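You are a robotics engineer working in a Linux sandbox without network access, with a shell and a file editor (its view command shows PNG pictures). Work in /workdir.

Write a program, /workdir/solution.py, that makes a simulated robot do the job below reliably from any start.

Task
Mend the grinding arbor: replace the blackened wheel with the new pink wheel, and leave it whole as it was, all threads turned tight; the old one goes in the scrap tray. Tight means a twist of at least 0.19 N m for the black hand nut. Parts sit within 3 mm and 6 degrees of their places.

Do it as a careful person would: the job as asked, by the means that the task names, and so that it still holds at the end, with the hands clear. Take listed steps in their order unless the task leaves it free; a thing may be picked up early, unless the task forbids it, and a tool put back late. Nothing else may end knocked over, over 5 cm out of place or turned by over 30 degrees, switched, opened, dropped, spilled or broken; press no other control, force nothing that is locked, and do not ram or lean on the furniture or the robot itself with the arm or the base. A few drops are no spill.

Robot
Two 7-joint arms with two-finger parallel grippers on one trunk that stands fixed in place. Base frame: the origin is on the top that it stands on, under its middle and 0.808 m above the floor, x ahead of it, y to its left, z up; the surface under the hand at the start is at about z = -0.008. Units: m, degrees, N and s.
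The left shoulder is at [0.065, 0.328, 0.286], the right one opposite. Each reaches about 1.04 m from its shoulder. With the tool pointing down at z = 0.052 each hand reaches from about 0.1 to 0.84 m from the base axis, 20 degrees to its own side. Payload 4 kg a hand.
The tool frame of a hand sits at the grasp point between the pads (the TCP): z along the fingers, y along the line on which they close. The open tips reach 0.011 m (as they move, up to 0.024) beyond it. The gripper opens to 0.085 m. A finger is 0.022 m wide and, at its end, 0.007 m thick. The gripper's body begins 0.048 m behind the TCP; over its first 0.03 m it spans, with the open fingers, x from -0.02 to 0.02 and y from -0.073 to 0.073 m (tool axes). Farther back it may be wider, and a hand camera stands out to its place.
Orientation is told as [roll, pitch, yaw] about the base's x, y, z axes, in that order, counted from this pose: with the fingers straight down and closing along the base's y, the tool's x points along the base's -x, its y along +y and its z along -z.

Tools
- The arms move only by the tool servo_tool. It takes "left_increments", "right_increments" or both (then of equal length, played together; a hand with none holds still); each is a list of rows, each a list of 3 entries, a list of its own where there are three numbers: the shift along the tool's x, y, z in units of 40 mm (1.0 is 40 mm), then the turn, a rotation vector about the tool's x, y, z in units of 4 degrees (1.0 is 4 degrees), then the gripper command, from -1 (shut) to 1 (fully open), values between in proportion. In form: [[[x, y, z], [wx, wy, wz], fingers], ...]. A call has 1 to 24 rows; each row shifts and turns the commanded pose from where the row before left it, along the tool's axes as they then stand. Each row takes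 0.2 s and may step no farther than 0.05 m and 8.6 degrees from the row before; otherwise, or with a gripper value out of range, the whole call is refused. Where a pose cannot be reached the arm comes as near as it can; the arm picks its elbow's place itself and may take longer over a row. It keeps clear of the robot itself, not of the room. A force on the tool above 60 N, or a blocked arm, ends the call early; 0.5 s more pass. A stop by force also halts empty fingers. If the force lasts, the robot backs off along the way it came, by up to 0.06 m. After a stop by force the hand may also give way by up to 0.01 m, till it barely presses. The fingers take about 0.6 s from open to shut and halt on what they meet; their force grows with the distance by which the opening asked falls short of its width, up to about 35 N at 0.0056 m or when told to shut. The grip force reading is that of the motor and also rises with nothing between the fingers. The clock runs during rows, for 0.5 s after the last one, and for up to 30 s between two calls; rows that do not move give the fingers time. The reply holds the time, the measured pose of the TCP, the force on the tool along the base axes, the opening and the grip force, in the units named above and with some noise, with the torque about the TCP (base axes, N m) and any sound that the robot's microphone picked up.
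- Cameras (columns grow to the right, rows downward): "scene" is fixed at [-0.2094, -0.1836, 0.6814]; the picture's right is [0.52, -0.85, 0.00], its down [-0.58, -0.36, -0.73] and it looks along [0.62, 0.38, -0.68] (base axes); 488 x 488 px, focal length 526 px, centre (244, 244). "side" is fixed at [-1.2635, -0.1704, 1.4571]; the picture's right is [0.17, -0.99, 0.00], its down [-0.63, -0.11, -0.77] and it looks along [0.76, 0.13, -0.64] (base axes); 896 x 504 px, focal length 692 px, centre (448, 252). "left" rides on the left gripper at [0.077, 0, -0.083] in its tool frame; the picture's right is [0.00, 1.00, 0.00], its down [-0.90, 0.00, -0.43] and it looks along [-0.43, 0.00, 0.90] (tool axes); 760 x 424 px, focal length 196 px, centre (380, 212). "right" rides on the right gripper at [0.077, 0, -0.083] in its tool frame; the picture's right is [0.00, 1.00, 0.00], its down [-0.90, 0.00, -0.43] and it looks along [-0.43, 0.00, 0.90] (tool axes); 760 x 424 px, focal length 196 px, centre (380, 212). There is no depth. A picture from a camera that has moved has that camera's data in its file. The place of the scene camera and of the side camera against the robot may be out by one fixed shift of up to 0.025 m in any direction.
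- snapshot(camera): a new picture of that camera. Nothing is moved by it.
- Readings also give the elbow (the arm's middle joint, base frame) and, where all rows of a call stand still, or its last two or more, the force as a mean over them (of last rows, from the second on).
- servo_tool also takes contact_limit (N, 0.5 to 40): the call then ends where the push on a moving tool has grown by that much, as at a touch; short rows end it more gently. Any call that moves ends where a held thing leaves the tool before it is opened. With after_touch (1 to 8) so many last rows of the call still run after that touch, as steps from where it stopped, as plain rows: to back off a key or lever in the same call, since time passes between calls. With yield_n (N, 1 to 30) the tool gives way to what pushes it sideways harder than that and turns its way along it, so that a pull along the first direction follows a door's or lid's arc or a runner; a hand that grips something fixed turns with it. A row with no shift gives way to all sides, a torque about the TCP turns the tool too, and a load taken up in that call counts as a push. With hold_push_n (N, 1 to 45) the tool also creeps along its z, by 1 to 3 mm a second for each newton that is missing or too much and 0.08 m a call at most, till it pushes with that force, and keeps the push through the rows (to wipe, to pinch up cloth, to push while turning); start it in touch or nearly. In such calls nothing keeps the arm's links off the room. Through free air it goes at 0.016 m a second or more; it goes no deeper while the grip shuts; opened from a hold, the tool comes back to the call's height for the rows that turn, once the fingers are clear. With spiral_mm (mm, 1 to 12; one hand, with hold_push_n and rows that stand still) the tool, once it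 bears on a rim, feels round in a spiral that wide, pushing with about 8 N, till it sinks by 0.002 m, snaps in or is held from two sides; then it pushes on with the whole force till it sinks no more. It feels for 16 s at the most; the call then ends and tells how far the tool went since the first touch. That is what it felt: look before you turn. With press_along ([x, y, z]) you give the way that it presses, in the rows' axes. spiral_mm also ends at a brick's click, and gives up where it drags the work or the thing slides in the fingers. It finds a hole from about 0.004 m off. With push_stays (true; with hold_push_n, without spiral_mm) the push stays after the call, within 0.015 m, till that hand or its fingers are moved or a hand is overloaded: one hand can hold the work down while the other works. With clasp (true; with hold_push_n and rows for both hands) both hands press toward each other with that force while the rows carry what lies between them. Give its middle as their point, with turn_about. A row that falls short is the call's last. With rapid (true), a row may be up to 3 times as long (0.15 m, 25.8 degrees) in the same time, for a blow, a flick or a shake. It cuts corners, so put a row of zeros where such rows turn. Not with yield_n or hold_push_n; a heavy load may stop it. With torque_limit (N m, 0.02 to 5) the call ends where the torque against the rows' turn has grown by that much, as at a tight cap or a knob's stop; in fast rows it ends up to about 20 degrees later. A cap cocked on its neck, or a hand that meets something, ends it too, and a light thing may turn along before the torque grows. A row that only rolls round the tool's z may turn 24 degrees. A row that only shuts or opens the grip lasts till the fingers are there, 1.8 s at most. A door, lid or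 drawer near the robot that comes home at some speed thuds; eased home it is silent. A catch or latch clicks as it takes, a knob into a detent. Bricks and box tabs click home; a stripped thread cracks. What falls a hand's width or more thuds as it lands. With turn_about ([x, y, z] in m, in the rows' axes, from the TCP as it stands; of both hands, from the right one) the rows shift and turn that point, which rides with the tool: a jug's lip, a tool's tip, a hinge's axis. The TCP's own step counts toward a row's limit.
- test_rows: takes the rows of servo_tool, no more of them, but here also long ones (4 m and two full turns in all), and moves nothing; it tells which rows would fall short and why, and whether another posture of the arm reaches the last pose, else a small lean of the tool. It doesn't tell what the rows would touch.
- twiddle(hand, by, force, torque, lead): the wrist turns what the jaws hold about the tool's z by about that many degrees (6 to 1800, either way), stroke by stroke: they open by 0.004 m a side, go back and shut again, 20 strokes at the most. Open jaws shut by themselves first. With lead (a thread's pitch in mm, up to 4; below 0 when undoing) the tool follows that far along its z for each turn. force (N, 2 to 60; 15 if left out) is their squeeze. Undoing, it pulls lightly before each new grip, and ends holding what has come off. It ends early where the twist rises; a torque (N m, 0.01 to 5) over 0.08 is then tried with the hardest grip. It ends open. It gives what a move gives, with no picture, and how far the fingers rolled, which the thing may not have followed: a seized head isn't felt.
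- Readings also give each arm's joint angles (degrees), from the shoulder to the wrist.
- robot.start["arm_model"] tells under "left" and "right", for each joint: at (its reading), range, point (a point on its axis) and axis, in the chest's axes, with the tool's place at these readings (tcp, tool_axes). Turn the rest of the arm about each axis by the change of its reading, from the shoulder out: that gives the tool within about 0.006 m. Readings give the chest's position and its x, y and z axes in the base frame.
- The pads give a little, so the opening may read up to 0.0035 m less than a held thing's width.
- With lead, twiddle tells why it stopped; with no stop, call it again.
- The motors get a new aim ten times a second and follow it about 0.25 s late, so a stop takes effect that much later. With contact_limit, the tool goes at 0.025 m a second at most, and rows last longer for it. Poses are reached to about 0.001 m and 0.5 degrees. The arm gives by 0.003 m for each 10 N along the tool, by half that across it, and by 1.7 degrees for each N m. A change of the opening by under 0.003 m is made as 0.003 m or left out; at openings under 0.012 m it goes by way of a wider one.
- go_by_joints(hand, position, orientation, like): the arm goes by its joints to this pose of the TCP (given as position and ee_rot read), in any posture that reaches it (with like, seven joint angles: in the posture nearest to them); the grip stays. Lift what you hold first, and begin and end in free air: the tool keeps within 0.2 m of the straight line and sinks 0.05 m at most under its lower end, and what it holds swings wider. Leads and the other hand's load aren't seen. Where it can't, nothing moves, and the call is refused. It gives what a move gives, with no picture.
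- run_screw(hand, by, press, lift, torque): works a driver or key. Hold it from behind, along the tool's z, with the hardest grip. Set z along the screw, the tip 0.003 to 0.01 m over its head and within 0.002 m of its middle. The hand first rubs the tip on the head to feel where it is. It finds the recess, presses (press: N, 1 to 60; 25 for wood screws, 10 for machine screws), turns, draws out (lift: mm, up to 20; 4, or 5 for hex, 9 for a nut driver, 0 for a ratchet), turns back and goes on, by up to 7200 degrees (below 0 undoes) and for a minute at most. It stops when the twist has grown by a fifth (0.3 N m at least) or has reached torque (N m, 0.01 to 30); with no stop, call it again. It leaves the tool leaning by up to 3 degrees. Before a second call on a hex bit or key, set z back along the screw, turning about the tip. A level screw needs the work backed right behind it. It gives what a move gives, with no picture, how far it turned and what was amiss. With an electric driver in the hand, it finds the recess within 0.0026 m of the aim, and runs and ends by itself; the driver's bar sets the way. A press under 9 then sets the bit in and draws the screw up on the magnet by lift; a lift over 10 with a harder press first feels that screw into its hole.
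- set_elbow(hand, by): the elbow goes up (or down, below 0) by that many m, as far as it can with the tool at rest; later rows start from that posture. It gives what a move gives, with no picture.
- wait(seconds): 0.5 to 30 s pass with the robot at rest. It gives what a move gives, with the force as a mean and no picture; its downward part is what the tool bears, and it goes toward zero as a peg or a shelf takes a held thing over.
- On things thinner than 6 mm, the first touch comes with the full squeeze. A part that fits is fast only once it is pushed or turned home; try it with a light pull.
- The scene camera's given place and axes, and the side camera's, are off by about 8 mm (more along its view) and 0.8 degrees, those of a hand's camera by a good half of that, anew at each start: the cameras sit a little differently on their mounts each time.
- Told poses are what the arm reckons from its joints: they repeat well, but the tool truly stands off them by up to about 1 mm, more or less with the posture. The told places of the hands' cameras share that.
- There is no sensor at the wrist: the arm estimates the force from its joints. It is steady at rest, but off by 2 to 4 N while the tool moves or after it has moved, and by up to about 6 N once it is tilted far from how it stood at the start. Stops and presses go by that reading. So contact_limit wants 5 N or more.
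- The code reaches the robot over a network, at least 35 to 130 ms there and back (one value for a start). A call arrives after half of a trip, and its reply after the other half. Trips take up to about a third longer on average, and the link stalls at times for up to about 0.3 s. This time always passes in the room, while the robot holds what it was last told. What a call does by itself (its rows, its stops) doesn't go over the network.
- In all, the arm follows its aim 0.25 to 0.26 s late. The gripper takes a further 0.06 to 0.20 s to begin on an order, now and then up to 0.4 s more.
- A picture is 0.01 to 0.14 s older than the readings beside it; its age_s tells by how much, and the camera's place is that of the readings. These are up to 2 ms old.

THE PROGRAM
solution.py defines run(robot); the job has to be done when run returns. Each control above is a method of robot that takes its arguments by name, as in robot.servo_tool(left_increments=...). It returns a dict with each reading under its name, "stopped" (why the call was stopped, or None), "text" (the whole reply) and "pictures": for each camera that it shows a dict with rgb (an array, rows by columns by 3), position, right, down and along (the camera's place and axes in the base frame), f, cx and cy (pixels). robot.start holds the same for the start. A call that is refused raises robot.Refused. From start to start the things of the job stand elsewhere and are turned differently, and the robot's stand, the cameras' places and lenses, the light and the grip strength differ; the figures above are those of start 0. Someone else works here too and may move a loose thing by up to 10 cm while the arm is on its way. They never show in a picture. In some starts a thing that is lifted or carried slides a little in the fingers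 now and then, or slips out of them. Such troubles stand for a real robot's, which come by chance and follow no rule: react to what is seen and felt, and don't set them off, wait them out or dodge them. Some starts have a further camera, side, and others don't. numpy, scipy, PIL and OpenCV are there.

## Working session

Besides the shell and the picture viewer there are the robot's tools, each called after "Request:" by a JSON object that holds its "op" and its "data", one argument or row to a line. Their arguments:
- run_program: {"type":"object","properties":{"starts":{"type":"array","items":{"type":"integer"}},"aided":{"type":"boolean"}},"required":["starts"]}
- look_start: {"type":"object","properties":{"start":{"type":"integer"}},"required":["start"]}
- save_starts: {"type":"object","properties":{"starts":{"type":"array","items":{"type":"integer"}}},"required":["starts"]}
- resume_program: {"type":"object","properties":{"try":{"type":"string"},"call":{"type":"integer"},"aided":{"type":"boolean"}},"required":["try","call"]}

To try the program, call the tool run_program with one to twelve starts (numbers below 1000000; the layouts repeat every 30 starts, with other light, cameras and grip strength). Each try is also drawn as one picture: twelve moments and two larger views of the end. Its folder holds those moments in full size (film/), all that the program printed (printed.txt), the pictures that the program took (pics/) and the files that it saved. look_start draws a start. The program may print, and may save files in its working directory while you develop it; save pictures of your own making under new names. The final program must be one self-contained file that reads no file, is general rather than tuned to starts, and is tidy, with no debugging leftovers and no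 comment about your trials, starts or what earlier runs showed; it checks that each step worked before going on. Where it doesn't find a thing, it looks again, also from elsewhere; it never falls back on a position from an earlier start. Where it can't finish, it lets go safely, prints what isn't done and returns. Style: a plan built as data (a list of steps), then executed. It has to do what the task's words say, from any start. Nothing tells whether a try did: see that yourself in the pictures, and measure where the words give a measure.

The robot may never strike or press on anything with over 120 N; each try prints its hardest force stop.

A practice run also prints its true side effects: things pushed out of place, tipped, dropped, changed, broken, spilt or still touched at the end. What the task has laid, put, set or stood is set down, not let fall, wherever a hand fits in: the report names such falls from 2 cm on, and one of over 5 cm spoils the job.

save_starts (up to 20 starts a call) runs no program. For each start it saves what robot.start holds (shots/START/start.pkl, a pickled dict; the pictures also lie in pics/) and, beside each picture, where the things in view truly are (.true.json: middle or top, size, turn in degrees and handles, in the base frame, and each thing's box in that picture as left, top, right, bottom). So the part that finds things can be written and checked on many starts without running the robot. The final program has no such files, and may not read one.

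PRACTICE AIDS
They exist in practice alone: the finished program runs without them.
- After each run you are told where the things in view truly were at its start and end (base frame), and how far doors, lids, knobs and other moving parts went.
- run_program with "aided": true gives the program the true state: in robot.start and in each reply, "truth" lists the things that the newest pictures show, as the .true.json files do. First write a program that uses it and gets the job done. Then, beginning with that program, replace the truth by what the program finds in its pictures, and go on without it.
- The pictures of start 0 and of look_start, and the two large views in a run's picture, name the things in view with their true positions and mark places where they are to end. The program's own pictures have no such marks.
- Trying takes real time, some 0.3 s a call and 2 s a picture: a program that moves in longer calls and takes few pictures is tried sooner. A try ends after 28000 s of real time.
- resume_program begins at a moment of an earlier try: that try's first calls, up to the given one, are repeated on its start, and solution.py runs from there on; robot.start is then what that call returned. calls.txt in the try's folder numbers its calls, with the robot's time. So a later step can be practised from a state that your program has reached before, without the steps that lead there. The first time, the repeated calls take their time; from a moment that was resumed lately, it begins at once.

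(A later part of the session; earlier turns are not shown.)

Request:
{"op": "run_program", "data": {
  "starts": [146,147,148,149,150,151,152,153,154,155,156,157]
}}

```text
start 146: the program ran to its end; ended at 788 s after 509 calls; force stops 0; side effects: none; picture: runs/031_start146/film.png
truly, at the start (base frame, m): pink wheel middle [0.268, 0.319, 0.008], turned -14.0 degrees; wide brass spacer middle [0.242, 0.21, 0.067], turned -93.0 degrees; thin green wheel middle [0.242, 0.21, 0.08], turned -93.0 degrees; steel flange middle [0.242, 0.21, 0.092], turned -93.0 degrees; black hand nut middle [0.242, 0.21, 0.107], turned -93.0 degrees; blackened wheel middle [0.242, 0.21, 0.05], turned -93.0 degrees; scrap top [0.176, -0.063, 0.002], turned -77.0 degrees; leaflet middle [0.511, 0.185, 0.131], turned -85.0 degrees; coarse blue wheel middle [0.315, 0.477, 0.006], turned -93.0 degrees; scrap tray middle [0.176, -0.063, 0.013], turned -77.0 degrees
truly, at the end (base frame, m): pink wheel middle [0.242, 0.21, 0.05], turned -47.0 degrees; wide brass spacer middle [0.242, 0.21, 0.067], turned -90.0 degrees; thin green wheel middle [0.242, 0.21, 0.08], turned -93.0 degrees; steel flange middle [0.242, 0.21, 0.092], turned -93.0 degrees; black hand nut middle [0.242, 0.21, 0.107], turned -62.0 degrees; blackened wheel middle [0.177, -0.063, 0.012], turned 1.0 degrees; scrap top [0.176, -0.063, 0.002], turned -77.0 degrees
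While trying to put the spacer back: the brass spacer has shifted in the fingers and needs a new grasp.
The arbor is mended and the blackened wheel is in the scrap tray.

start 147: the program ran to its end; ended at 709 s after 486 calls; force stops 0; side effects: none; picture: runs/031_start147/film.png
truly, at the start (base frame, m): pink wheel middle [0.179, -0.177, 0.0], turned -157.0 degrees; wide brass spacer middle [0.406, 0.006, 0.059], turned 1.0 degrees; thin green wheel middle [0.406, 0.006, 0.072], turned 1.0 degrees; steel flange middle [0.406, 0.006, 0.084], turned 1.0 degrees; black hand nut middle [0.406, 0.006, 0.099], turned 1.0 degrees; blackened wheel middle [0.406, 0.006, 0.042], turned 1.0 degrees; scrap top [0.602, 0.032, -0.006], turned 6.0 degrees; leaflet middle [0.499, 0.329, 0.123], turned 4.0 degrees; scrap tray middle [0.602, 0.032, 0.005], turned 6.0 degrees; coarse blue wheel middle [0.135, 0.062, -0.002], turned 1.0 degrees
truly, at the end (base frame, m): pink wheel middle [0.406, 0.006, 0.042], turned -155.0 degrees; wide brass spacer middle [0.406, 0.006, 0.059], turned 0.0 degrees; thin green wheel middle [0.406, 0.006, 0.072], turned 1.0 degrees; steel flange middle [0.406, 0.006, 0.084], turned -14.0 degrees; black hand nut middle [0.406, 0.006, 0.099], turned 128.0 degrees; blackened wheel middle [0.602, 0.033, 0.004], turned -1.0 degrees; scrap top [0.602, 0.032, -0.006], turned 6.0 degrees; leaflet middle [0.499, 0.329, 0.123], turned 4.0 degrees
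The arbor is mended and the blackened wheel is in the scrap tray.

start 148: the program ran to its end; ended at 740 s after 492 calls; force stops 0; side effects: none; picture: runs/031_start148/film.png
truly, at the start (base frame, m): pink wheel middle [0.198, 0.232, 0.009], turned 22.0 degrees; thin green wheel middle [0.266, 0.135, 0.081], turned -78.0 degrees; steel flange middle [0.266, 0.135, 0.093], turned -78.0 degrees; black hand nut middle [0.266, 0.135, 0.107], turned -78.0 degrees; blackened wheel middle [0.266, 0.135, 0.051], turned -78.0 degrees; scrap top [0.312, -0.156, 0.003], turned -85.0 degrees; leaflet middle [0.517, 0.095, 0.131], turned -90.0 degrees; scrap tray middle [0.312, -0.156, 0.014], turned -85.0 degrees; coarse blue wheel middle [0.267, 0.412, 0.007], turned -78.0 degrees
truly, at the end (base frame, m): pink wheel middle [0.266, 0.135, 0.051], turned -2.0 degrees; wide brass spacer middle [0.266, 0.135, 0.068], turned -76.0 degrees; thin green wheel middle [0.266, 0.135, 0.081], turned -152.0 degrees; steel flange middle [0.266, 0.135, 0.093], turned -62.0 degrees; black hand nut middle [0.266, 0.135, 0.107], turned -48.0 degrees; blackened wheel middle [0.314, -0.157, 0.013], turned 7.0 degrees; scrap top [0.312, -0.156, 0.003], turned -85.0 degrees
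The arbor is mended and the blackened wheel is in the scrap tray.

start 149: the program ran to its end; ended at 820 s after 524 calls; force stops 0; side effects: none; picture: runs/031_start149/film.png
truly, at the start (base frame, m): pink wheel middle [0.573, -0.071, 0.004], turned 51.0 degrees; thin green wheel middle [0.546, 0.076, 0.076], turned 7.0 degrees; steel flange middle [0.546, 0.076, 0.088], turned 7.0 degrees; black hand nut middle [0.546, 0.076, 0.102], turned 7.0 degrees; blackened wheel middle [0.546, 0.076, 0.046], turned 7.0 degrees; scrap top [0.801, 0.006, -0.002], turned 21.0 degrees; leaflet middle [0.511, 0.306, 0.126], turned 14.0 degrees; coarse blue wheel middle [0.271, 0.102, 0.002], turned 7.0 degrees
truly, at the end (base frame, m): pink wheel middle [0.546, 0.076, 0.046], turned 122.0 degrees; wide brass spacer middle [0.546, 0.076, 0.063], turned 4.0 degrees; thin green wheel middle [0.546, 0.076, 0.076], turned 7.0 degrees; steel flange middle [0.546, 0.077, 0.088], turned 6.0 degrees; black hand nut middle [0.546, 0.076, 0.102], turned -16.0 degrees; blackened wheel middle [0.802, 0.01, 0.008], turned -51.0 degrees; scrap top [0.801, 0.006, -0.002], turned 21.0 degrees; leaflet middle [0.511, 0.306, 0.126], turned 14.0 degrees
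The arbor is mended and the blackened wheel is in the scrap tray.

start 150: the program ran to its end; ended at 781 s after 508 calls; force stops 0; side effects: none; picture: runs/031_start150/film.png
truly, at the start (base frame, m): pink wheel middle [0.479, 0.352, 0.009], turned 48.0 degrees; thin green wheel middle [0.35, 0.151, 0.081], turned -133.0 degrees; steel flange middle [0.35, 0.151, 0.093], turned -133.0 degrees; black hand nut middle [0.35, 0.151, 0.108], turned -133.0 degrees; blackened wheel middle [0.35, 0.151, 0.051], turned -133.0 degrees; scrap top [0.219, -0.072, 0.003], turned -136.0 degrees; leaflet middle [0.496, -0.113, 0.132], turned -132.0 degrees; scrap tray middle [0.219, -0.072, 0.014], turned -136.0 degrees; coarse blue wheel middle [0.577, 0.309, 0.007], turned -133.0 degrees
truly, at the end (base frame, m): pink wheel middle [0.35, 0.151, 0.051], turned 31.0 degrees; wide brass spacer middle [0.35, 0.151, 0.068], turned -129.0 degrees; thin green wheel middle [0.35, 0.151, 0.081], turned -146.0 degrees; steel flange middle [0.35, 0.151, 0.093], turned -147.0 degrees; black hand nut middle [0.35, 0.151, 0.108], turned -8.0 degrees; blackened wheel middle [0.22, -0.072, 0.013], turned -115.0 degrees; scrap top [0.219, -0.072, 0.003], turned -136.0 degrees
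While trying to put the spacer back: the brass spacer slipped out of the fingers.
The arbor is mended and the blackened wheel is in the scrap tray.

start 151: the program ran to its end; ended at 733 s after 492 calls; force stops 0; side effects: none; picture: runs/031_start151/film.png
truly, at the start (base frame, m): pink wheel middle [0.659, -0.081, 0.002], turned 62.0 degrees; thin green wheel middle [0.538, -0.055, 0.074], turned 171.0 degrees; steel flange middle [0.538, -0.055, 0.086], turned 171.0 degrees; black hand nut middle [0.538, -0.055, 0.101], turned 171.0 degrees; blackened wheel middle [0.538, -0.055, 0.044], turned 171.0 degrees; scrap top [0.255, 0.034, -0.004], turned -173.0 degrees; leaflet middle [0.489, -0.281, 0.125], turned 165.0 degrees; scrap tray middle [0.255, 0.034, 0.007], turned -173.0 degrees
truly, at the end (base frame, m): pink wheel middle [0.538, -0.055, 0.044], turned 152.0 degrees; thin green wheel middle [0.538, -0.055, 0.074], turned -84.0 degrees; steel flange middle [0.538, -0.055, 0.086], turned 170.0 degrees; black hand nut middle [0.538, -0.055, 0.101], turned -69.0 degrees; blackened wheel middle [0.255, 0.033, 0.006], turned -159.0 degrees; scrap top [0.255, 0.034, -0.004], turned -173.0 degrees; leaflet middle [0.489, -0.281, 0.125], turned 165.0 degrees
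The arbor is mended and the blackened wheel is in the scrap tray.

start 152: the program ran to its end; ended at 850 s after 553 calls; force stops 0; side effects: none; picture: runs/031_start152/film.png
truly, at the start (base frame, m): pink wheel middle [0.834, 0.144, 0.002], turned -16.0 degrees; wide brass spacer middle [0.577, -0.01, 0.061], turned 179.0 degrees; thin green wheel middle [0.577, -0.01, 0.074], turned 179.0 degrees; steel flange middle [0.577, -0.01, 0.086], turned 179.0 degrees; black hand nut middle [0.577, -0.01, 0.101], turned 179.0 degrees; blackened wheel middle [0.577, -0.01, 0.044], turned 179.0 degrees; scrap top [0.372, -0.075, -0.004], turned 167.0 degrees; leaflet middle [0.661, -0.321, 0.125], turned 176.0 degrees; scrap tray middle [0.372, -0.075, 0.007], turned 167.0 degrees
truly, at the end (base frame, m): pink wheel middle [0.577, -0.01, 0.044], turned -64.0 degrees; wide brass spacer middle [0.577, -0.01, 0.061], turned 179.0 degrees; thin green wheel middle [0.577, -0.01, 0.074], turned -154.0 degrees; steel flange middle [0.577, -0.01, 0.086], turned 180.0 degrees; black hand nut middle [0.577, -0.01, 0.101], turned 162.0 degrees; blackened wheel middle [0.373, -0.077, 0.006], turned -167.0 degrees; scrap top [0.372, -0.075, -0.004], turned 167.0 degrees; leaflet middle [0.661, -0.321, 0.125], turned 176.0 degrees
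While trying to put the green wheel back: the thin green wheel has shifted in the fingers and needs a new grasp.
The arbor is mended and the blackened wheel is in the scrap tray.

start 153: the program ran to its end; ended at 860 s after 576 calls; force stops 0; side effects: none; picture: runs/031_start153/film.png
truly, at the start (base frame, m): pink wheel middle [0.836, 0.056, 0.005], turned 132.0 degrees; wide brass spacer middle [0.492, -0.017, 0.064], turned 177.0 degrees; thin green wheel middle [0.492, -0.017, 0.077], turned 177.0 degrees; steel flange middle [0.492, -0.017, 0.089], turned 177.0 degrees; black hand nut middle [0.492, -0.017, 0.104], turned 177.0 degrees; blackened wheel middle [0.492, -0.017, 0.047], turned 177.0 degrees; scrap top [0.204, 0.024, -0.001], turned 180.0 degrees; leaflet middle [0.471, -0.288, 0.128], turned -180.0 degrees; scrap tray middle [0.204, 0.024, 0.01], turned 180.0 degrees
truly, at the end (base frame, m): pink wheel middle [0.492, -0.017, 0.047], turned -132.0 degrees; wide brass spacer middle [0.492, -0.017, 0.064], turned -167.0 degrees; thin green wheel middle [0.492, -0.016, 0.077], turned -165.0 degrees; steel flange middle [0.492, -0.017, 0.089], turned -57.0 degrees; black hand nut middle [0.492, -0.017, 0.104], turned -152.0 degrees; blackened wheel middle [0.202, 0.025, 0.009], turned 156.0 degrees; scrap top [0.201, 0.025, -0.001], turned -178.0 degrees; leaflet middle [0.471, -0.288, 0.128], turned -180.0 degrees
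While trying to take off the green wheel: the thin green wheel slipped out of the fingers.
While trying to put the flange back: the steel flange slipped out of the fingers.
The arbor is mended and the blackened wheel is in the scrap tray.

start 154: the program ran to its end; ended at 782 s after 518 calls; force stops 0; side effects: none; picture: runs/031_start154/film.png
truly, at the start (base frame, m): pink wheel middle [0.201, 0.181, 0.004], turned 51.0 degrees; wide brass spacer middle [0.247, 0.091, 0.063], turned -75.0 degrees; thin green wheel middle [0.247, 0.091, 0.076], turned -75.0 degrees; steel flange middle [0.247, 0.091, 0.088], turned -75.0 degrees; black hand nut middle [0.247, 0.091, 0.102], turned -75.0 degrees; blackened wheel middle [0.247, 0.091, 0.046], turned -75.0 degrees; scrap top [0.242, -0.216, -0.002], turned -49.0 degrees; leaflet middle [0.537, 0.154, 0.126], turned -68.0 degrees; scrap tray middle [0.242, -0.216, 0.009], turned -49.0 degrees; coarse blue wheel middle [0.233, 0.367, 0.002], turned -75.0 degrees
truly, at the end (base frame, m): pink wheel middle [0.247, 0.091, 0.046], turned 42.0 degrees; wide brass spacer middle [0.247, 0.091, 0.063], turned -136.0 degrees; thin green wheel middle [0.247, 0.091, 0.076], turned -135.0 degrees; steel flange middle [0.247, 0.091, 0.088], turned -74.0 degrees; black hand nut middle [0.247, 0.091, 0.102], turned -40.0 degrees; blackened wheel middle [0.243, -0.217, 0.008], turned -141.0 degrees; scrap top [0.242, -0.216, -0.002], turned -49.0 degrees
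The arbor is mended and the blackened wheel is in the scrap tray.

start 155: the program ran to its end; ended at 745 s after 488 calls; force stops 0; side effects: none; picture: runs/031_start155/film.png
truly, at the start (base frame, m): pink wheel middle [0.627, -0.102, 0.004], turned -139.0 degrees; thin green wheel middle [0.508, -0.074, 0.076], turned 169.0 degrees; steel flange middle [0.508, -0.074, 0.088], turned 169.0 degrees; black hand nut middle [0.508, -0.074, 0.103], turned 169.0 degrees; blackened wheel middle [0.508, -0.074, 0.046], turned 169.0 degrees; scrap top [0.33, 0.003, -0.002], turned 156.0 degrees; leaflet middle [0.441, -0.34, 0.127], turned 156.0 degrees; scrap tray middle [0.33, 0.003, 0.009], turned 156.0 degrees
truly, at the end (base frame, m): pink wheel middle [0.507, -0.074, 0.046], turned -169.0 degrees; thin green wheel middle [0.507, -0.074, 0.076], turned 169.0 degrees; steel flange middle [0.508, -0.074, 0.088], turned -176.0 degrees; black hand nut middle [0.508, -0.074, 0.103], turned -153.0 degrees; blackened wheel middle [0.329, 0.003, 0.008], turned 169.0 degrees; scrap top [0.33, 0.003, -0.002], turned 156.0 degrees; leaflet middle [0.441, -0.34, 0.127], turned 156.0 degrees
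The arbor is mended and the blackened wheel is in the scrap tray.

start 156: the program ran to its end; ended at 748 s after 487 calls; force stops 0; side effects: none; picture: runs/031_start156/film.png
truly, at the start (base frame, m): pink wheel middle [0.326, 0.281, 0.007], turned 127.0 degrees; thin green wheel middle [0.281, 0.123, 0.079], turned -124.0 degrees; steel flange middle [0.281, 0.123, 0.091], turned -124.0 degrees; black hand nut middle [0.281, 0.123, 0.105], turned -124.0 degrees; blackened wheel middle [0.281, 0.123, 0.049], turned -124.0 degrees; scrap top [0.194, -0.089, 0.001], turned -123.0 degrees; coarse blue wheel middle [0.482, 0.312, 0.005], turned -124.0 degrees; leaflet middle [0.607, 0.09, 0.129], turned -128.0 degrees; scrap tray middle [0.194, -0.089, 0.012], turned -123.0 degrees
truly, at the end (base frame, m): pink wheel middle [0.281, 0.123, 0.049], turned 72.0 degrees; wide brass spacer middle [0.28, 0.123, 0.066], turned -140.0 degrees; thin green wheel middle [0.28, 0.123, 0.079], turned -124.0 degrees; steel flange middle [0.281, 0.123, 0.091], turned -139.0 degrees; black hand nut middle [0.281, 0.123, 0.105], turned -68.0 degrees; blackened wheel middle [0.195, -0.09, 0.011], turned -9.0 degrees; scrap top [0.194, -0.089, 0.001], turned -123.0 degrees
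The arbor is mended and the blackened wheel is in the scrap tray.

start 157: the program ran to its end; ended at 799 s after 512 calls; force stops 0; side effects: none; picture: runs/031_start157/film.png
truly, at the start (base frame, m): pink wheel middle [0.525, 0.387, 0.004], turned 102.0 degrees; wide brass spacer middle [0.4, 0.378, 0.063], turned -129.0 degrees; thin green wheel middle [0.4, 0.378, 0.076], turned -129.0 degrees; steel flange middle [0.4, 0.378, 0.088], turned -129.0 degrees; black hand nut middle [0.4, 0.378, 0.103], turned -129.0 degrees; blackened wheel middle [0.4, 0.378, 0.046], turned -129.0 degrees; scrap top [0.213, 0.166, -0.002], turned -103.0 degrees; scrap tray middle [0.213, 0.166, 0.009], turned -103.0 degrees; coarse blue wheel middle [0.616, 0.55, 0.002], turned -129.0 degrees; leaflet middle [0.671, 0.183, 0.127], turned -116.0 degrees
truly, at the end (base frame, m): pink wheel middle [0.4, 0.378, 0.046], turned 65.0 degrees; wide brass spacer middle [0.4, 0.378, 0.063], turned -128.0 degrees; thin green wheel middle [0.4, 0.377, 0.076], turned -129.0 degrees; steel flange middle [0.4, 0.377, 0.088], turned -129.0 degrees; black hand nut middle [0.4, 0.378, 0.103], turned 151.0 degrees; blackened wheel middle [0.211, 0.166, 0.008], turned -126.0 degrees; scrap top [0.213, 0.166, -0.002], turned -103.0 degrees
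The arbor is mended and the blackened wheel is in the scrap tray.
```

Request:
{"op": "run_program", "data": {
  "starts": [158,159,160,161,162,163,164,165,166,167,168,169]
}}

```text
start 158: the program ran to its end; ended at 809 s after 537 calls; force stops 0; side effects: none; picture: runs/032_start158/film.png
truly, at the start (base frame, m): pink wheel middle [0.941, 0.104, 0.006], turned 2.0 degrees; thin green wheel middle [0.542, 0.009, 0.078], turned 178.0 degrees; steel flange middle [0.542, 0.009, 0.09], turned 178.0 degrees; black hand nut middle [0.542, 0.009, 0.105], turned 178.0 degrees; blackened wheel middle [0.542, 0.009, 0.048], turned 178.0 degrees; scrap top [0.262, 0.015, 0.0], turned -146.0 degrees; scrap tray middle [0.262, 0.015, 0.011], turned -146.0 degrees; leaflet middle [0.599, -0.286, 0.129], turned -173.0 degrees
truly, at the end (base frame, m): pink wheel middle [0.542, 0.009, 0.048], turned -32.0 degrees; thin green wheel middle [0.542, 0.008, 0.078], turned 177.0 degrees; steel flange middle [0.542, 0.008, 0.09], turned 167.0 degrees; black hand nut middle [0.542, 0.009, 0.105], turned -168.0 degrees; blackened wheel middle [0.262, 0.016, 0.01], turned -177.0 degrees; scrap top [0.262, 0.015, 0.0], turned -146.0 degrees; leaflet middle [0.599, -0.286, 0.129], turned -173.0 degrees
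The arbor is mended and the blackened wheel is in the scrap tray.

start 159: the program ran to its end; ended at 877 s after 574 calls; force stops 0; side effects: none; picture: runs/032_start159/film.png
truly, at the start (base frame, m): pink wheel middle [0.789, 0.085, 0.009], turned -49.0 degrees; thin green wheel middle [0.575, -0.027, 0.081], turned 178.0 degrees; steel flange middle [0.575, -0.027, 0.093], turned 178.0 degrees; black hand nut middle [0.575, -0.027, 0.108], turned 178.0 degrees; blackened wheel middle [0.575, -0.027, 0.051], turned 178.0 degrees; scrap top [0.36, 0.066, 0.003], turned 176.0 degrees; leaflet middle [0.505, -0.232, 0.132], turned 169.0 degrees; scrap tray middle [0.36, 0.066, 0.014], turned 176.0 degrees
truly, at the end (base frame, m): pink wheel middle [0.575, -0.027, 0.051], turned -19.0 degrees; thin green wheel middle [0.575, -0.027, 0.081], turned -99.0 degrees; steel flange middle [0.575, -0.027, 0.093], turned 177.0 degrees; black hand nut middle [0.575, -0.027, 0.108], turned -152.0 degrees; blackened wheel middle [0.361, 0.066, 0.013], turned -169.0 degrees; scrap top [0.36, 0.066, 0.003], turned 176.0 degrees; leaflet middle [0.505, -0.232, 0.132], turned 169.0 degrees
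While trying to put the green wheel back: the thin green wheel slipped out of the fingers.
The arbor is mended and the blackened wheel is in the scrap tray.

start 160: the program ran to its end; ended at 739 s after 487 calls; force stops 0; side effects: none; picture: runs/032_start160/film.png
truly, at the start (base frame, m): pink wheel middle [0.663, 0.124, 0.002], turned -40.0 degrees; thin green wheel middle [0.543, -0.043, 0.074], turned 173.0 degrees; steel flange middle [0.543, -0.043, 0.086], turned 173.0 degrees; black hand nut middle [0.543, -0.043, 0.101], turned 173.0 degrees; blackened wheel middle [0.543, -0.043, 0.044], turned 173.0 degrees; scrap top [0.304, 0.011, -0.004], turned -153.0 degrees; leaflet middle [0.471, -0.216, 0.125], turned 172.0 degrees; scrap tray middle [0.304, 0.011, 0.007], turned -153.0 degrees
truly, at the end (base frame, m): pink wheel middle [0.543, -0.043, 0.044], turned -62.0 degrees; thin green wheel middle [0.543, -0.043, 0.074], turned 178.0 degrees; steel flange middle [0.544, -0.043, 0.086], turned -171.0 degrees; black hand nut middle [0.543, -0.043, 0.101], turned 168.0 degrees; blackened wheel middle [0.303, 0.011, 0.006], turned -179.0 degrees; scrap top [0.304, 0.011, -0.004], turned -153.0 degrees; leaflet middle [0.471, -0.216, 0.125], turned 172.0 degrees
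The arbor is mended and the blackened wheel is in the scrap tray.

start 161: the program ran to its end; ended at 780 s after 508 calls; force stops 0; side effects: none; picture: runs/032_start161/film.png
truly, at the start (base frame, m): pink wheel middle [0.353, -0.006, 0.001], turned 137.0 degrees; thin green wheel middle [0.513, -0.022, 0.073], turned 2.0 degrees; steel flange middle [0.513, -0.022, 0.085], turned 2.0 degrees; black hand nut middle [0.513, -0.022, 0.099], turned 2.0 degrees; blackened wheel middle [0.513, -0.022, 0.043], turned 2.0 degrees; scrap top [0.723, -0.024, -0.005], turned 42.0 degrees; leaflet middle [0.602, 0.191, 0.123], turned 0.0 degrees; coarse blue wheel middle [0.241, 0.029, -0.001], turned 2.0 degrees
truly, at the end (base frame, m): pink wheel middle [0.513, -0.022, 0.043], turned 140.0 degrees; wide brass spacer middle [0.513, -0.021, 0.06], turned -29.0 degrees; thin green wheel middle [0.513, -0.022, 0.073], turned 32.0 degrees; steel flange middle [0.513, -0.022, 0.085], turned 2.0 degrees; black hand nut middle [0.513, -0.022, 0.099], turned 14.0 degrees; blackened wheel middle [0.723, -0.023, 0.005], turned 42.0 degrees; scrap top [0.723, -0.024, -0.005], turned 42.0 degrees; leaflet middle [0.602, 0.191, 0.123], turned 0.0 degrees
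The arbor is mended and the blackened wheel is in the scrap tray.

start 162: the program ran to its end; ended at 720 s after 474 calls; force stops 0; side effects: none; picture: runs/032_start162/film.png
truly, at the start (base frame, m): pink wheel middle [0.286, 0.201, 0.0], turned 100.0 degrees; thin green wheel middle [0.25, 0.021, 0.072], turned -87.0 degrees; steel flange middle [0.25, 0.021, 0.084], turned -87.0 degrees; black hand nut middle [0.25, 0.021, 0.099], turned -87.0 degrees; blackened wheel middle [0.25, 0.021, 0.042], turned -87.0 degrees; scrap top [0.313, -0.184, -0.006], turned -101.0 degrees; leaflet middle [0.589, 0.013, 0.123], turned -77.0 degrees; scrap tray middle [0.313, -0.184, 0.005], turned -101.0 degrees; coarse blue wheel middle [0.297, 0.293, -0.002], turned -87.0 degrees
truly, at the end (base frame, m): pink wheel middle [0.25, 0.021, 0.042], turned 86.0 degrees; wide brass spacer middle [0.25, 0.021, 0.059], turned -72.0 degrees; thin green wheel middle [0.25, 0.021, 0.072], turned -102.0 degrees; steel flange middle [0.25, 0.021, 0.084], turned -87.0 degrees; black hand nut middle [0.25, 0.021, 0.099], turned 18.0 degrees; blackened wheel middle [0.315, -0.184, 0.004], turned -14.0 degrees; scrap top [0.313, -0.184, -0.006], turned -101.0 degrees
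The arbor is mended and the blackened wheel is in the scrap tray.

start 163: the program ran to its end; ended at 794 s after 522 calls; force stops 0; side effects: none; picture: runs/032_start163/film.png
truly, at the start (base frame, m): pink wheel middle [0.283, 0.055, 0.008], turned -179.0 degrees; wide brass spacer middle [0.457, 0.032, 0.067], turned 10.0 degrees; thin green wheel middle [0.457, 0.032, 0.08], turned 10.0 degrees; steel flange middle [0.457, 0.032, 0.092], turned 10.0 degrees; black hand nut middle [0.457, 0.032, 0.106], turned 10.0 degrees; blackened wheel middle [0.457, 0.032, 0.05], turned 10.0 degrees; scrap top [0.717, -0.029, 0.002], turned 34.0 degrees; leaflet middle [0.461, 0.294, 0.13], turned 26.0 degrees; coarse blue wheel middle [0.181, 0.042, 0.006], turned 10.0 degrees
truly, at the end (base frame, m): pink wheel middle [0.458, 0.032, 0.05], turned -137.0 degrees; wide brass spacer middle [0.457, 0.032, 0.067], turned 10.0 degrees; thin green wheel middle [0.458, 0.032, 0.08], turned -110.0 degrees; steel flange middle [0.457, 0.032, 0.092], turned 10.0 degrees; black hand nut middle [0.457, 0.032, 0.106], turned 17.0 degrees; blackened wheel middle [0.717, -0.029, 0.012], turned -62.0 degrees; scrap top [0.717, -0.029, 0.002], turned 34.0 degrees; leaflet middle [0.461, 0.294, 0.13], turned 26.0 degrees
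The arbor is mended and the blackened wheel is in the scrap tray.

start 164: the program ran to its end; ended at 765 s after 508 calls; force stops 0; side effects: none; picture: runs/032_start164/film.png
truly, at the start (base frame, m): pink wheel middle [0.666, 0.025, 0.005], turned 32.0 degrees; wide brass spacer middle [0.573, -0.08, 0.064], turned 170.0 degrees; thin green wheel middle [0.573, -0.08, 0.077], turned 170.0 degrees; steel flange middle [0.573, -0.08, 0.089], turned 170.0 degrees; black hand nut middle [0.573, -0.08, 0.103], turned 170.0 degrees; blackened wheel middle [0.573, -0.08, 0.047], turned 170.0 degrees; scrap top [0.344, -0.007, -0.001], turned -176.0 degrees; leaflet middle [0.484, -0.263, 0.127], turned 162.0 degrees; scrap tray middle [0.344, -0.007, 0.01], turned -176.0 degrees
truly, at the end (base frame, m): pink wheel middle [0.573, -0.08, 0.047], turned 16.0 degrees; wide brass spacer middle [0.573, -0.08, 0.064], turned 170.0 degrees; thin green wheel middle [0.573, -0.08, 0.077], turned 170.0 degrees; steel flange middle [0.573, -0.08, 0.089], turned 169.0 degrees; black hand nut middle [0.573, -0.08, 0.103], turned -178.0 degrees; blackened wheel middle [0.343, -0.007, 0.009], turned -156.0 degrees; scrap top [0.344, -0.007, -0.001], turned -176.0 degrees; leaflet middle [0.484, -0.263, 0.127], turned 162.0 degrees
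The arbor is mended and the blackened wheel is in the scrap tray.

start 165: the program ran to its end; ended at 781 s after 513 calls; force stops 0; side effects: none; picture: runs/032_start165/film.png
truly, at the start (base frame, m): pink wheel middle [0.798, 0.119, 0.006], turned 77.0 degrees; wide brass spacer middle [0.57, -0.027, 0.065], turned 177.0 degrees; thin green wheel middle [0.57, -0.027, 0.078], turned 177.0 degrees; steel flange middle [0.57, -0.027, 0.09], turned 177.0 degrees; black hand nut middle [0.57, -0.027, 0.105], turned 177.0 degrees; blackened wheel middle [0.57, -0.027, 0.048], turned 177.0 degrees; scrap top [0.272, 0.069, 0.0], turned 177.0 degrees; scrap tray middle [0.272, 0.069, 0.011], turned 177.0 degrees
truly, at the end (base frame, m): pink wheel middle [0.57, -0.027, 0.048], turned 48.0 degrees; wide brass spacer middle [0.57, -0.027, 0.065], turned 176.0 degrees; thin green wheel middle [0.57, -0.027, 0.078], turned -139.0 degrees; steel flange middle [0.57, -0.027, 0.09], turned 177.0 degrees; black hand nut middle [0.57, -0.027, 0.105], turned -96.0 degrees; blackened wheel middle [0.271, 0.068, 0.01], turned -169.0 degrees; scrap top [0.272, 0.069, 0.0], turned 177.0 degrees; leaflet middle [0.663, -0.343, 0.129], turned 162.0 degrees
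The arbor is mended and the blackened wheel is in the scrap tray.

start 166: the program ran to its end; ended at 733 s after 482 calls; force stops 0; side effects: none; picture: runs/032_start166/film.png
truly, at the start (base frame, m): pink wheel middle [0.25, -0.023, 0.005], turned 126.0 degrees; wide brass spacer middle [0.377, -0.064, 0.064], turned -13.0 degrees; thin green wheel middle [0.377, -0.064, 0.077], turned -13.0 degrees; steel flange middle [0.377, -0.064, 0.089], turned -13.0 degrees; black hand nut middle [0.377, -0.064, 0.103], turned -13.0 degrees; blackened wheel middle [0.377, -0.064, 0.047], turned -13.0 degrees; scrap top [0.604, -0.1, -0.001], turned -4.0 degrees; leaflet middle [0.494, 0.18, 0.127], turned -1.0 degrees; scrap tray middle [0.604, -0.1, 0.01], turned -4.0 degrees; coarse blue wheel middle [0.127, 0.056, 0.003], turned -13.0 degrees
truly, at the end (base frame, m): pink wheel middle [0.377, -0.064, 0.047], turned 121.0 degrees; wide brass spacer middle [0.377, -0.064, 0.064], turned -13.0 degrees; thin green wheel middle [0.377, -0.064, 0.077], turned -13.0 degrees; steel flange middle [0.377, -0.063, 0.089], turned -103.0 degrees; black hand nut middle [0.377, -0.064, 0.103], turned 19.0 degrees; blackened wheel middle [0.603, -0.1, 0.009], turned -8.0 degrees; scrap top [0.604, -0.1, -0.001], turned -4.0 degrees; leaflet middle [0.494, 0.18, 0.127], turned -1.0 degrees
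The arbor is mended and the blackened wheel is in the scrap tray.

start 167: the program ran to its end; ended at 740 s after 493 calls; force stops 0; side effects: none; picture: runs/032_start167/film.png
truly, at the start (base frame, m): pink wheel middle [0.272, 0.057, 0.003], turned 20.0 degrees; wide brass spacer middle [0.433, 0.041, 0.062], turned 10.0 degrees; thin green wheel middle [0.433, 0.041, 0.075], turned 10.0 degrees; steel flange middle [0.433, 0.041, 0.087], turned 10.0 degrees; black hand nut middle [0.433, 0.041, 0.102], turned 10.0 degrees; blackened wheel middle [0.433, 0.041, 0.045], turned 10.0 degrees; scrap top [0.641, 0.081, -0.003], turned 38.0 degrees; leaflet middle [0.449, 0.259, 0.126], turned 6.0 degrees; scrap tray middle [0.641, 0.081, 0.008], turned 38.0 degrees; coarse blue wheel middle [0.157, 0.052, 0.001], turned 10.0 degrees
truly, at the end (base frame, m): pink wheel middle [0.433, 0.041, 0.045], turned -77.0 degrees; wide brass spacer middle [0.433, 0.041, 0.062], turned 101.0 degrees; thin green wheel middle [0.433, 0.041, 0.075], turned -16.0 degrees; steel flange middle [0.433, 0.041, 0.087], turned -49.0 degrees; black hand nut middle [0.433, 0.041, 0.102], turned 128.0 degrees; blackened wheel middle [0.642, 0.08, 0.007], turned 35.0 degrees; scrap top [0.641, 0.081, -0.003], turned 38.0 degrees; leaflet middle [0.449, 0.259, 0.126], turned 6.0 degrees
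The arbor is mended and the blackened wheel is in the scrap tray.

start 168: the program ran to its end; ended at 767 s after 488 calls; force stops 0; side effects: none; picture: runs/032_start168/film.png
truly, at the start (base frame, m): pink wheel middle [0.318, 0.212, 0.003], turned 86.0 degrees; wide brass spacer middle [0.278, 0.069, 0.062], turned -95.0 degrees; thin green wheel middle [0.278, 0.069, 0.075], turned -95.0 degrees; steel flange middle [0.278, 0.069, 0.087], turned -95.0 degrees; black hand nut middle [0.278, 0.069, 0.101], turned -95.0 degrees; blackened wheel middle [0.278, 0.069, 0.045], turned -95.0 degrees; scrap top [0.127, -0.182, -0.003], turned -72.0 degrees; leaflet middle [0.504, -0.029, 0.125], turned -81.0 degrees; coarse blue wheel middle [0.359, 0.334, 0.001], turned -95.0 degrees
truly, at the end (base frame, m): pink wheel middle [0.278, 0.069, 0.045], turned -159.0 degrees; wide brass spacer middle [0.278, 0.069, 0.062], turned -94.0 degrees; thin green wheel middle [0.278, 0.069, 0.075], turned -95.0 degrees; steel flange middle [0.278, 0.069, 0.087], turned -94.0 degrees; black hand nut middle [0.278, 0.069, 0.101], turned 32.0 degrees; blackened wheel middle [0.127, -0.182, 0.007], turned -60.0 degrees; scrap top [0.127, -0.182, -0.003], turned -72.0 degrees
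The arbor is mended and the blackened wheel is in the scrap tray.

start 169: the program ran to its end; ended at 945 s after 616 calls; force stops 0; side effects: none; picture: runs/032_start169/film.png
truly, at the start (base frame, m): pink wheel middle [0.17, 0.319, 0.0], turned 51.0 degrees; thin green wheel middle [0.237, 0.095, 0.072], turned -80.0 degrees; steel flange middle [0.237, 0.095, 0.084], turned -80.0 degrees; black hand nut middle [0.237, 0.095, 0.099], turned -80.0 degrees; blackened wheel middle [0.237, 0.095, 0.042], turned -80.0 degrees; scrap top [0.311, -0.181, -0.006], turned -105.0 degrees; leaflet middle [0.499, 0.264, 0.123], turned -76.0 degrees; scrap tray middle [0.311, -0.181, 0.005], turned -105.0 degrees; coarse blue wheel middle [0.25, 0.371, -0.002], turned -80.0 degrees
truly, at the end (base frame, m): pink wheel middle [0.237, 0.095, 0.042], turned 59.0 degrees; wide brass spacer middle [0.237, 0.095, 0.059], turned 45.0 degrees; thin green wheel middle [0.237, 0.095, 0.072], turned -95.0 degrees; steel flange middle [0.237, 0.095, 0.084], turned -66.0 degrees; black hand nut middle [0.237, 0.095, 0.099], turned 41.0 degrees; blackened wheel middle [0.31, -0.181, 0.004], turned -72.0 degrees; scrap top [0.311, -0.181, -0.006], turned -105.0 degrees
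While trying to put on the pink wheel: the pink wheel has shifted in the fingers and needs a new grasp.
While trying to put the spacer back: the brass spacer has shifted in the fingers and needs a new grasp.
The arbor is mended and the blackened wheel is in the scrap tray.
```

```bash
cd /workdir; md5sum solution.py
```

```text
aef37f07f5f55e10bd9afec887de6356  solution.py
```

Request:
{"op": "run_program", "data": {
  "starts": [170,171,172,173,174,175,176,177,178,179,180,181]
}}

```text
start 170: the program ran to its end; ended at 900 s after 592 calls; force stops 0; side effects: none; picture: runs/033_start170/film.png
truly, at the start (base frame, m): pink wheel middle [0.095, 0.228, 0.008], turned -7.0 degrees; wide brass spacer middle [0.283, 0.074, 0.067], turned -86.0 degrees; thin green wheel middle [0.283, 0.074, 0.08], turned -86.0 degrees; steel flange middle [0.283, 0.074, 0.092], turned -86.0 degrees; black hand nut middle [0.283, 0.074, 0.106], turned -86.0 degrees; blackened wheel middle [0.283, 0.074, 0.05], turned -86.0 degrees; scrap top [0.172, -0.176, 0.002], turned -122.0 degrees; leaflet middle [0.542, 0.228, 0.13], turned -93.0 degrees; coarse blue wheel middle [0.326, 0.347, 0.006], turned -86.0 degrees; scrap tray middle [0.172, -0.176, 0.013], turned -122.0 degrees
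truly, at the end (base frame, m): pink wheel middle [0.283, 0.073, 0.05], turned 155.0 degrees; wide brass spacer middle [0.283, 0.074, 0.067], turned -87.0 degrees; thin green wheel middle [0.283, 0.073, 0.08], turned -87.0 degrees; steel flange middle [0.283, 0.074, 0.092], turned -86.0 degrees; black hand nut middle [0.283, 0.074, 0.106], turned -96.0 degrees; blackened wheel middle [0.172, -0.174, 0.012], turned -98.0 degrees; scrap top [0.172, -0.176, 0.002], turned -122.0 degrees
While trying to put the spacer back: the brass spacer slipped out of the fingers.
While trying to put the spacer back: the brass spacer slipped out of the fingers.
While trying to put the green wheel back: the thin green wheel slipped out of the fingers.
The arbor is mended and the blackened wheel is in the scrap tray.

start 171: the program ran to its end; ended at 984 s after 653 calls; force stops 0; side effects: none; picture: runs/033_start171/film.png
truly, at the start (base frame, m): pink wheel middle [0.219, -0.039, 0.004], turned 102.0 degrees; thin green wheel middle [0.424, 0.062, 0.076], turned 12.0 degrees; steel flange middle [0.424, 0.062, 0.088], turned 12.0 degrees; black hand nut middle [0.424, 0.062, 0.103], turned 12.0 degrees; blackened wheel middle [0.424, 0.062, 0.046], turned 12.0 degrees; scrap top [0.628, -0.008, -0.002], turned -7.0 degrees; leaflet middle [0.443, 0.334, 0.127], turned 12.0 degrees; scrap tray middle [0.628, -0.008, 0.009], turned -7.0 degrees
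truly, at the end (base frame, m): pink wheel middle [0.424, 0.062, 0.046], turned 170.0 degrees; wide brass spacer middle [0.424, 0.062, 0.063], turned 12.0 degrees; thin green wheel middle [0.424, 0.062, 0.076], turned 12.0 degrees; steel flange middle [0.424, 0.063, 0.088], turned 12.0 degrees; black hand nut middle [0.424, 0.062, 0.103], turned 157.0 degrees; blackened wheel middle [0.628, -0.007, 0.008], turned -12.0 degrees; scrap top [0.628, -0.008, -0.002], turned -7.0 degrees; leaflet middle [0.443, 0.334, 0.127], turned 12.0 degrees
While trying to unscrew the hand nut: the black hand nut slipped out of the fingers.
While trying to unscrew the hand nut: the black hand nut slipped out of the fingers.
While trying to start the hand nut on its thread: the nut was upside down and has been turned over.
The arbor is mended and the blackened wheel is in the scrap tray.

start 172: the program ran to its end; ended at 824 s after 528 calls; force stops 0; side effects: none; picture: runs/033_start172/film.png
truly, at the start (base frame, m): pink wheel middle [0.178, 0.176, 0.008], turned 42.0 degrees; wide brass spacer middle [0.247, 0.071, 0.067], turned -83.0 degrees; thin green wheel middle [0.247, 0.071, 0.08], turned -83.0 degrees; steel flange middle [0.247, 0.071, 0.092], turned -83.0 degrees; black hand nut middle [0.247, 0.071, 0.106], turned -83.0 degrees; blackened wheel middle [0.247, 0.071, 0.05], turned -83.0 degrees; scrap top [0.225, -0.151, 0.002], turned -117.0 degrees; leaflet middle [0.543, 0.209, 0.13], turned -88.0 degrees; coarse blue wheel middle [0.274, 0.346, 0.006], turned -83.0 degrees; scrap tray middle [0.225, -0.151, 0.013], turned -117.0 degrees
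truly, at the end (base frame, m): pink wheel middle [0.247, 0.071, 0.05], turned 103.0 degrees; wide brass spacer middle [0.247, 0.071, 0.067], turned -82.0 degrees; thin green wheel middle [0.247, 0.071, 0.08], turned -82.0 degrees; steel flange middle [0.247, 0.071, 0.092], turned -79.0 degrees; black hand nut middle [0.247, 0.071, 0.106], turned -48.0 degrees; blackened wheel middle [0.226, -0.153, 0.012], turned -70.0 degrees; scrap top [0.225, -0.151, 0.002], turned -117.0 degrees
The arbor is mended and the blackened wheel is in the scrap tray.

start 173: the program ran to its end; ended at 721 s after 478 calls; force stops 0; side effects: none; picture: runs/033_start173/film.png
truly, at the start (base frame, m): pink wheel middle [0.62, 0.043, 0.006], turned -14.0 degrees; thin green wheel middle [0.507, -0.007, 0.078], turned 179.0 degrees; steel flange middle [0.507, -0.007, 0.09], turned 179.0 degrees; black hand nut middle [0.507, -0.007, 0.104], turned 179.0 degrees; blackened wheel middle [0.507, -0.007, 0.048], turned 179.0 degrees; scrap top [0.246, 0.031, 0.0], turned -171.0 degrees; leaflet middle [0.533, -0.269, 0.128], turned 166.0 degrees; scrap tray middle [0.246, 0.031, 0.011], turned -171.0 degrees; coarse blue wheel middle [0.775, -0.072, 0.004], turned 179.0 degrees
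truly, at the end (base frame, m): pink wheel middle [0.507, -0.007, 0.048], turned -33.0 degrees; thin green wheel middle [0.507, -0.007, 0.078], turned 179.0 degrees; steel flange middle [0.507, -0.007, 0.09], turned 179.0 degrees; black hand nut middle [0.507, -0.007, 0.104], turned -59.0 degrees; blackened wheel middle [0.245, 0.03, 0.01], turned 171.0 degrees; scrap top [0.246, 0.031, 0.0], turned -171.0 degrees; leaflet middle [0.533, -0.269, 0.128], turned 166.0 degrees
The arbor is mended and the blackened wheel is in the scrap tray.

start 174: the program ran to its end; ended at 782 s after 498 calls; force stops 0; side effects: none; picture: runs/033_start174/film.png
truly, at the start (base frame, m): pink wheel middle [0.681, -0.015, 0.002], turned -91.0 degrees; thin green wheel middle [0.541, -0.06, 0.074], turned 170.0 degrees; steel flange middle [0.541, -0.06, 0.086], turned 170.0 degrees; black hand nut middle [0.541, -0.06, 0.101], turned 170.0 degrees; blackened wheel middle [0.541, -0.06, 0.044], turned 170.0 degrees; scrap top [0.281, -0.041, -0.004], turned 150.0 degrees; leaflet middle [0.576, -0.281, 0.125], turned 170.0 degrees; scrap tray middle [0.281, -0.041, 0.007], turned 150.0 degrees
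truly, at the end (base frame, m): pink wheel middle [0.541, -0.06, 0.044], turned -78.0 degrees; thin green wheel middle [0.541, -0.06, 0.074], turned 170.0 degrees; steel flange middle [0.541, -0.061, 0.086], turned -85.0 degrees; black hand nut middle [0.541, -0.06, 0.101], turned 155.0 degrees; blackened wheel middle [0.281, -0.042, 0.006], turned 171.0 degrees; scrap top [0.281, -0.041, -0.004], turned 150.0 degrees; leaflet middle [0.576, -0.281, 0.125], turned 170.0 degrees
The arbor is mended and the blackened wheel is in the scrap tray.

start 175: the program ran to its end; ended at 761 s after 518 calls; force stops 0; side effects: none; picture: runs/033_start175/film.png
truly, at the start (base frame, m): pink wheel middle [0.636, 0.107, 0.001], turned -176.0 degrees; thin green wheel middle [0.541, -0.04, 0.073], turned 170.0 degrees; steel flange middle [0.541, -0.04, 0.085], turned 170.0 degrees; black hand nut middle [0.541, -0.04, 0.1], turned 170.0 degrees; blackened wheel middle [0.541, -0.04, 0.043], turned 170.0 degrees; scrap top [0.367, 0.032, -0.005], turned 153.0 degrees; leaflet middle [0.445, -0.24, 0.124], turned 164.0 degrees; scrap tray middle [0.367, 0.032, 0.006], turned 153.0 degrees
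truly, at the end (base frame, m): pink wheel middle [0.541, -0.04, 0.043], turned 161.0 degrees; thin green wheel middle [0.541, -0.04, 0.073], turned 167.0 degrees; steel flange middle [0.541, -0.04, 0.085], turned 169.0 degrees; black hand nut middle [0.541, -0.04, 0.1], turned 132.0 degrees; blackened wheel middle [0.367, 0.033, 0.005], turned -122.0 degrees; scrap top [0.367, 0.032, -0.005], turned 153.0 degrees; leaflet middle [0.445, -0.24, 0.124], turned 164.0 degrees
While trying to take off the spacer: the brass spacer slipped out of the fingers.
The arbor is mended and the blackened wheel is in the scrap tray.

start 176: the program ran to its end; ended at 741 s after 484 calls; force stops 0; side effects: none; picture: runs/033_start176/film.png
truly, at the start (base frame, m): pink wheel middle [0.268, 0.319, 0.007], turned -14.0 degrees; wide brass spacer middle [0.242, 0.21, 0.066], turned -93.0 degrees; thin green wheel middle [0.242, 0.21, 0.079], turned -93.0 degrees; steel flange middle [0.242, 0.21, 0.091], turned -93.0 degrees; black hand nut middle [0.242, 0.21, 0.105], turned -93.0 degrees; blackened wheel middle [0.242, 0.21, 0.049], turned -93.0 degrees; scrap top [0.176, -0.063, 0.001], turned -77.0 degrees; leaflet middle [0.511, 0.185, 0.129], turned -85.0 degrees; scrap tray middle [0.176, -0.063, 0.012], turned -77.0 degrees; coarse blue wheel middle [0.315, 0.477, 0.005], turned -93.0 degrees
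truly, at the end (base frame, m): pink wheel middle [0.242, 0.21, 0.049], turned -47.0 degrees; wide brass spacer middle [0.242, 0.21, 0.066], turned -77.0 degrees; thin green wheel middle [0.242, 0.21, 0.079], turned -78.0 degrees; steel flange middle [0.242, 0.21, 0.091], turned -93.0 degrees; black hand nut middle [0.242, 0.21, 0.105], turned -55.0 degrees; blackened wheel middle [0.177, -0.063, 0.011], turned 1.0 degrees; scrap top [0.176, -0.063, 0.001], turned -77.0 degrees
The arbor is mended and the blackened wheel is in the scrap tray.

start 177: the program ran to its end; ended at 731 s after 504 calls; force stops 0; side effects: none; picture: runs/033_start177/film.png
truly, at the start (base frame, m): pink wheel middle [0.179, -0.177, 0.004], turned -157.0 degrees; wide brass spacer middle [0.406, 0.006, 0.063], turned 1.0 degrees; thin green wheel middle [0.406, 0.006, 0.076], turned 1.0 degrees; steel flange middle [0.406, 0.006, 0.088], turned 1.0 degrees; black hand nut middle [0.406, 0.006, 0.103], turned 1.0 degrees; blackened wheel middle [0.406, 0.006, 0.046], turned 1.0 degrees; scrap top [0.602, 0.032, -0.002], turned 6.0 degrees; leaflet middle [0.499, 0.329, 0.127], turned 4.0 degrees; scrap tray middle [0.602, 0.032, 0.009], turned 6.0 degrees; coarse blue wheel middle [0.135, 0.062, 0.002], turned 1.0 degrees
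truly, at the end (base frame, m): pink wheel middle [0.406, 0.006, 0.046], turned 158.0 degrees; wide brass spacer middle [0.406, 0.006, 0.063], turned 16.0 degrees; thin green wheel middle [0.406, 0.006, 0.076], turned 1.0 degrees; steel flange middle [0.406, 0.006, 0.088], turned 1.0 degrees; black hand nut middle [0.406, 0.006, 0.103], turned 31.0 degrees; blackened wheel middle [0.602, 0.033, 0.008], turned -1.0 degrees; scrap top [0.602, 0.032, -0.002], turned 6.0 degrees; leaflet middle [0.499, 0.329, 0.127], turned 4.0 degrees
The arbor is mended and the blackened wheel is in the scrap tray.

start 178: the program ran to its end; ended at 747 s after 477 calls; force stops 0; side effects: none; picture: runs/033_start178/film.png
truly, at the start (base frame, m): pink wheel middle [0.198, 0.232, 0.009], turned 22.0 degrees; wide brass spacer middle [0.266, 0.135, 0.068], turned -78.0 degrees; thin green wheel middle [0.266, 0.135, 0.081], turned -78.0 degrees; steel flange middle [0.266, 0.135, 0.093], turned -78.0 degrees; black hand nut middle [0.266, 0.135, 0.107], turned -78.0 degrees; blackened wheel middle [0.266, 0.135, 0.051], turned -78.0 degrees; scrap top [0.312, -0.156, 0.003], turned -85.0 degrees; leaflet middle [0.516, 0.095, 0.131], turned -90.0 degrees; coarse blue wheel middle [0.266, 0.412, 0.007], turned -78.0 degrees; scrap tray middle [0.312, -0.156, 0.014], turned -85.0 degrees
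truly, at the end (base frame, m): pink wheel middle [0.266, 0.136, 0.051], turned -2.0 degrees; wide brass spacer middle [0.266, 0.135, 0.068], turned -77.0 degrees; thin green wheel middle [0.266, 0.136, 0.081], turned -152.0 degrees; steel flange middle [0.266, 0.135, 0.093], turned -77.0 degrees; black hand nut middle [0.266, 0.135, 0.107], turned -47.0 degrees; blackened wheel middle [0.314, -0.157, 0.013], turned 7.0 degrees; scrap top [0.312, -0.156, 0.003], turned -85.0 degrees
The arbor is mended and the blackened wheel is in the scrap tray.

start 179: the program ran to its end; ended at 773 s after 521 calls; force stops 0; side effects: none; picture: runs/033_start179/film.png
truly, at the start (base frame, m): pink wheel middle [0.573, -0.071, 0.002], turned 51.0 degrees; wide brass spacer middle [0.546, 0.076, 0.061], turned 7.0 degrees; thin green wheel middle [0.546, 0.076, 0.074], turned 7.0 degrees; steel flange middle [0.546, 0.076, 0.086], turned 7.0 degrees; black hand nut middle [0.546, 0.076, 0.101], turned 7.0 degrees; blackened wheel middle [0.546, 0.076, 0.044], turned 7.0 degrees; scrap top [0.801, 0.006, -0.004], turned 21.0 degrees; leaflet middle [0.511, 0.306, 0.125], turned 14.0 degrees; coarse blue wheel middle [0.271, 0.102, 0.0], turned 7.0 degrees
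truly, at the end (base frame, m): pink wheel middle [0.546, 0.076, 0.044], turned 38.0 degrees; wide brass spacer middle [0.546, 0.076, 0.061], turned -97.0 degrees; thin green wheel middle [0.546, 0.076, 0.074], turned 8.0 degrees; steel flange middle [0.546, 0.076, 0.086], turned 8.0 degrees; black hand nut middle [0.546, 0.076, 0.101], turned 144.0 degrees; blackened wheel middle [0.8, 0.007, 0.006], turned -6.0 degrees; scrap top [0.801, 0.006, -0.004], turned 21.0 degrees; leaflet middle [0.511, 0.306, 0.125], turned 14.0 degrees
While trying to put the blackened wheel in the scrap tray: the blackened wheel slipped out of the fingers.
The arbor is mended and the blackened wheel is in the scrap tray.

start 180: the program ran to its end; ended at 704 s after 476 calls; force stops 0; side effects: none; picture: runs/033_start180/film.png
truly, at the start (base frame, m): pink wheel middle [0.479, 0.352, 0.007], turned 48.0 degrees; thin green wheel middle [0.35, 0.151, 0.079], turned -133.0 degrees; steel flange middle [0.35, 0.151, 0.091], turned -133.0 degrees; black hand nut middle [0.35, 0.151, 0.105], turned -133.0 degrees; blackened wheel middle [0.35, 0.151, 0.049], turned -133.0 degrees; scrap top [0.219, -0.072, 0.001], turned -136.0 degrees; leaflet middle [0.496, -0.113, 0.13], turned -132.0 degrees; scrap tray middle [0.219, -0.072, 0.012], turned -136.0 degrees; coarse blue wheel middle [0.577, 0.309, 0.005], turned -133.0 degrees
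truly, at the end (base frame, m): pink wheel middle [0.35, 0.151, 0.049], turned 47.0 degrees; wide brass spacer middle [0.35, 0.151, 0.066], turned -132.0 degrees; thin green wheel middle [0.35, 0.151, 0.079], turned -58.0 degrees; steel flange middle [0.35, 0.151, 0.091], turned -133.0 degrees; black hand nut middle [0.35, 0.151, 0.105], turned 62.0 degrees; blackened wheel middle [0.219, -0.073, 0.011], turned -116.0 degrees; scrap top [0.219, -0.072, 0.001], turned -136.0 degrees
The arbor is mended and the blackened wheel is in the scrap tray.

start 181: the program ran to its end; ended at 755 s after 485 calls; force stops 0; side effects: none; picture: runs/033_start181/film.png
truly, at the start (base frame, m): pink wheel middle [0.659, -0.081, 0.007], turned 62.0 degrees; thin green wheel middle [0.538, -0.055, 0.079], turned 171.0 degrees; steel flange middle [0.538, -0.055, 0.091], turned 171.0 degrees; black hand nut middle [0.538, -0.055, 0.106], turned 171.0 degrees; blackened wheel middle [0.538, -0.055, 0.049], turned 171.0 degrees; scrap top [0.255, 0.034, 0.001], turned -173.0 degrees; leaflet middle [0.489, -0.281, 0.13], turned 165.0 degrees; scrap tray middle [0.255, 0.034, 0.012], turned -173.0 degrees
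truly, at the end (base frame, m): pink wheel middle [0.538, -0.055, 0.049], turned 32.0 degrees; thin green wheel middle [0.538, -0.055, 0.079], turned 172.0 degrees; steel flange middle [0.539, -0.055, 0.091], turned 172.0 degrees; black hand nut middle [0.538, -0.055, 0.106], turned -175.0 degrees; blackened wheel middle [0.254, 0.033, 0.011], turned -159.0 degrees; scrap top [0.255, 0.034, 0.001], turned -173.0 degrees; leaflet middle [0.489, -0.281, 0.13], turned 165.0 degrees
The arbor is mended and the blackened wheel is in the scrap tray.
```

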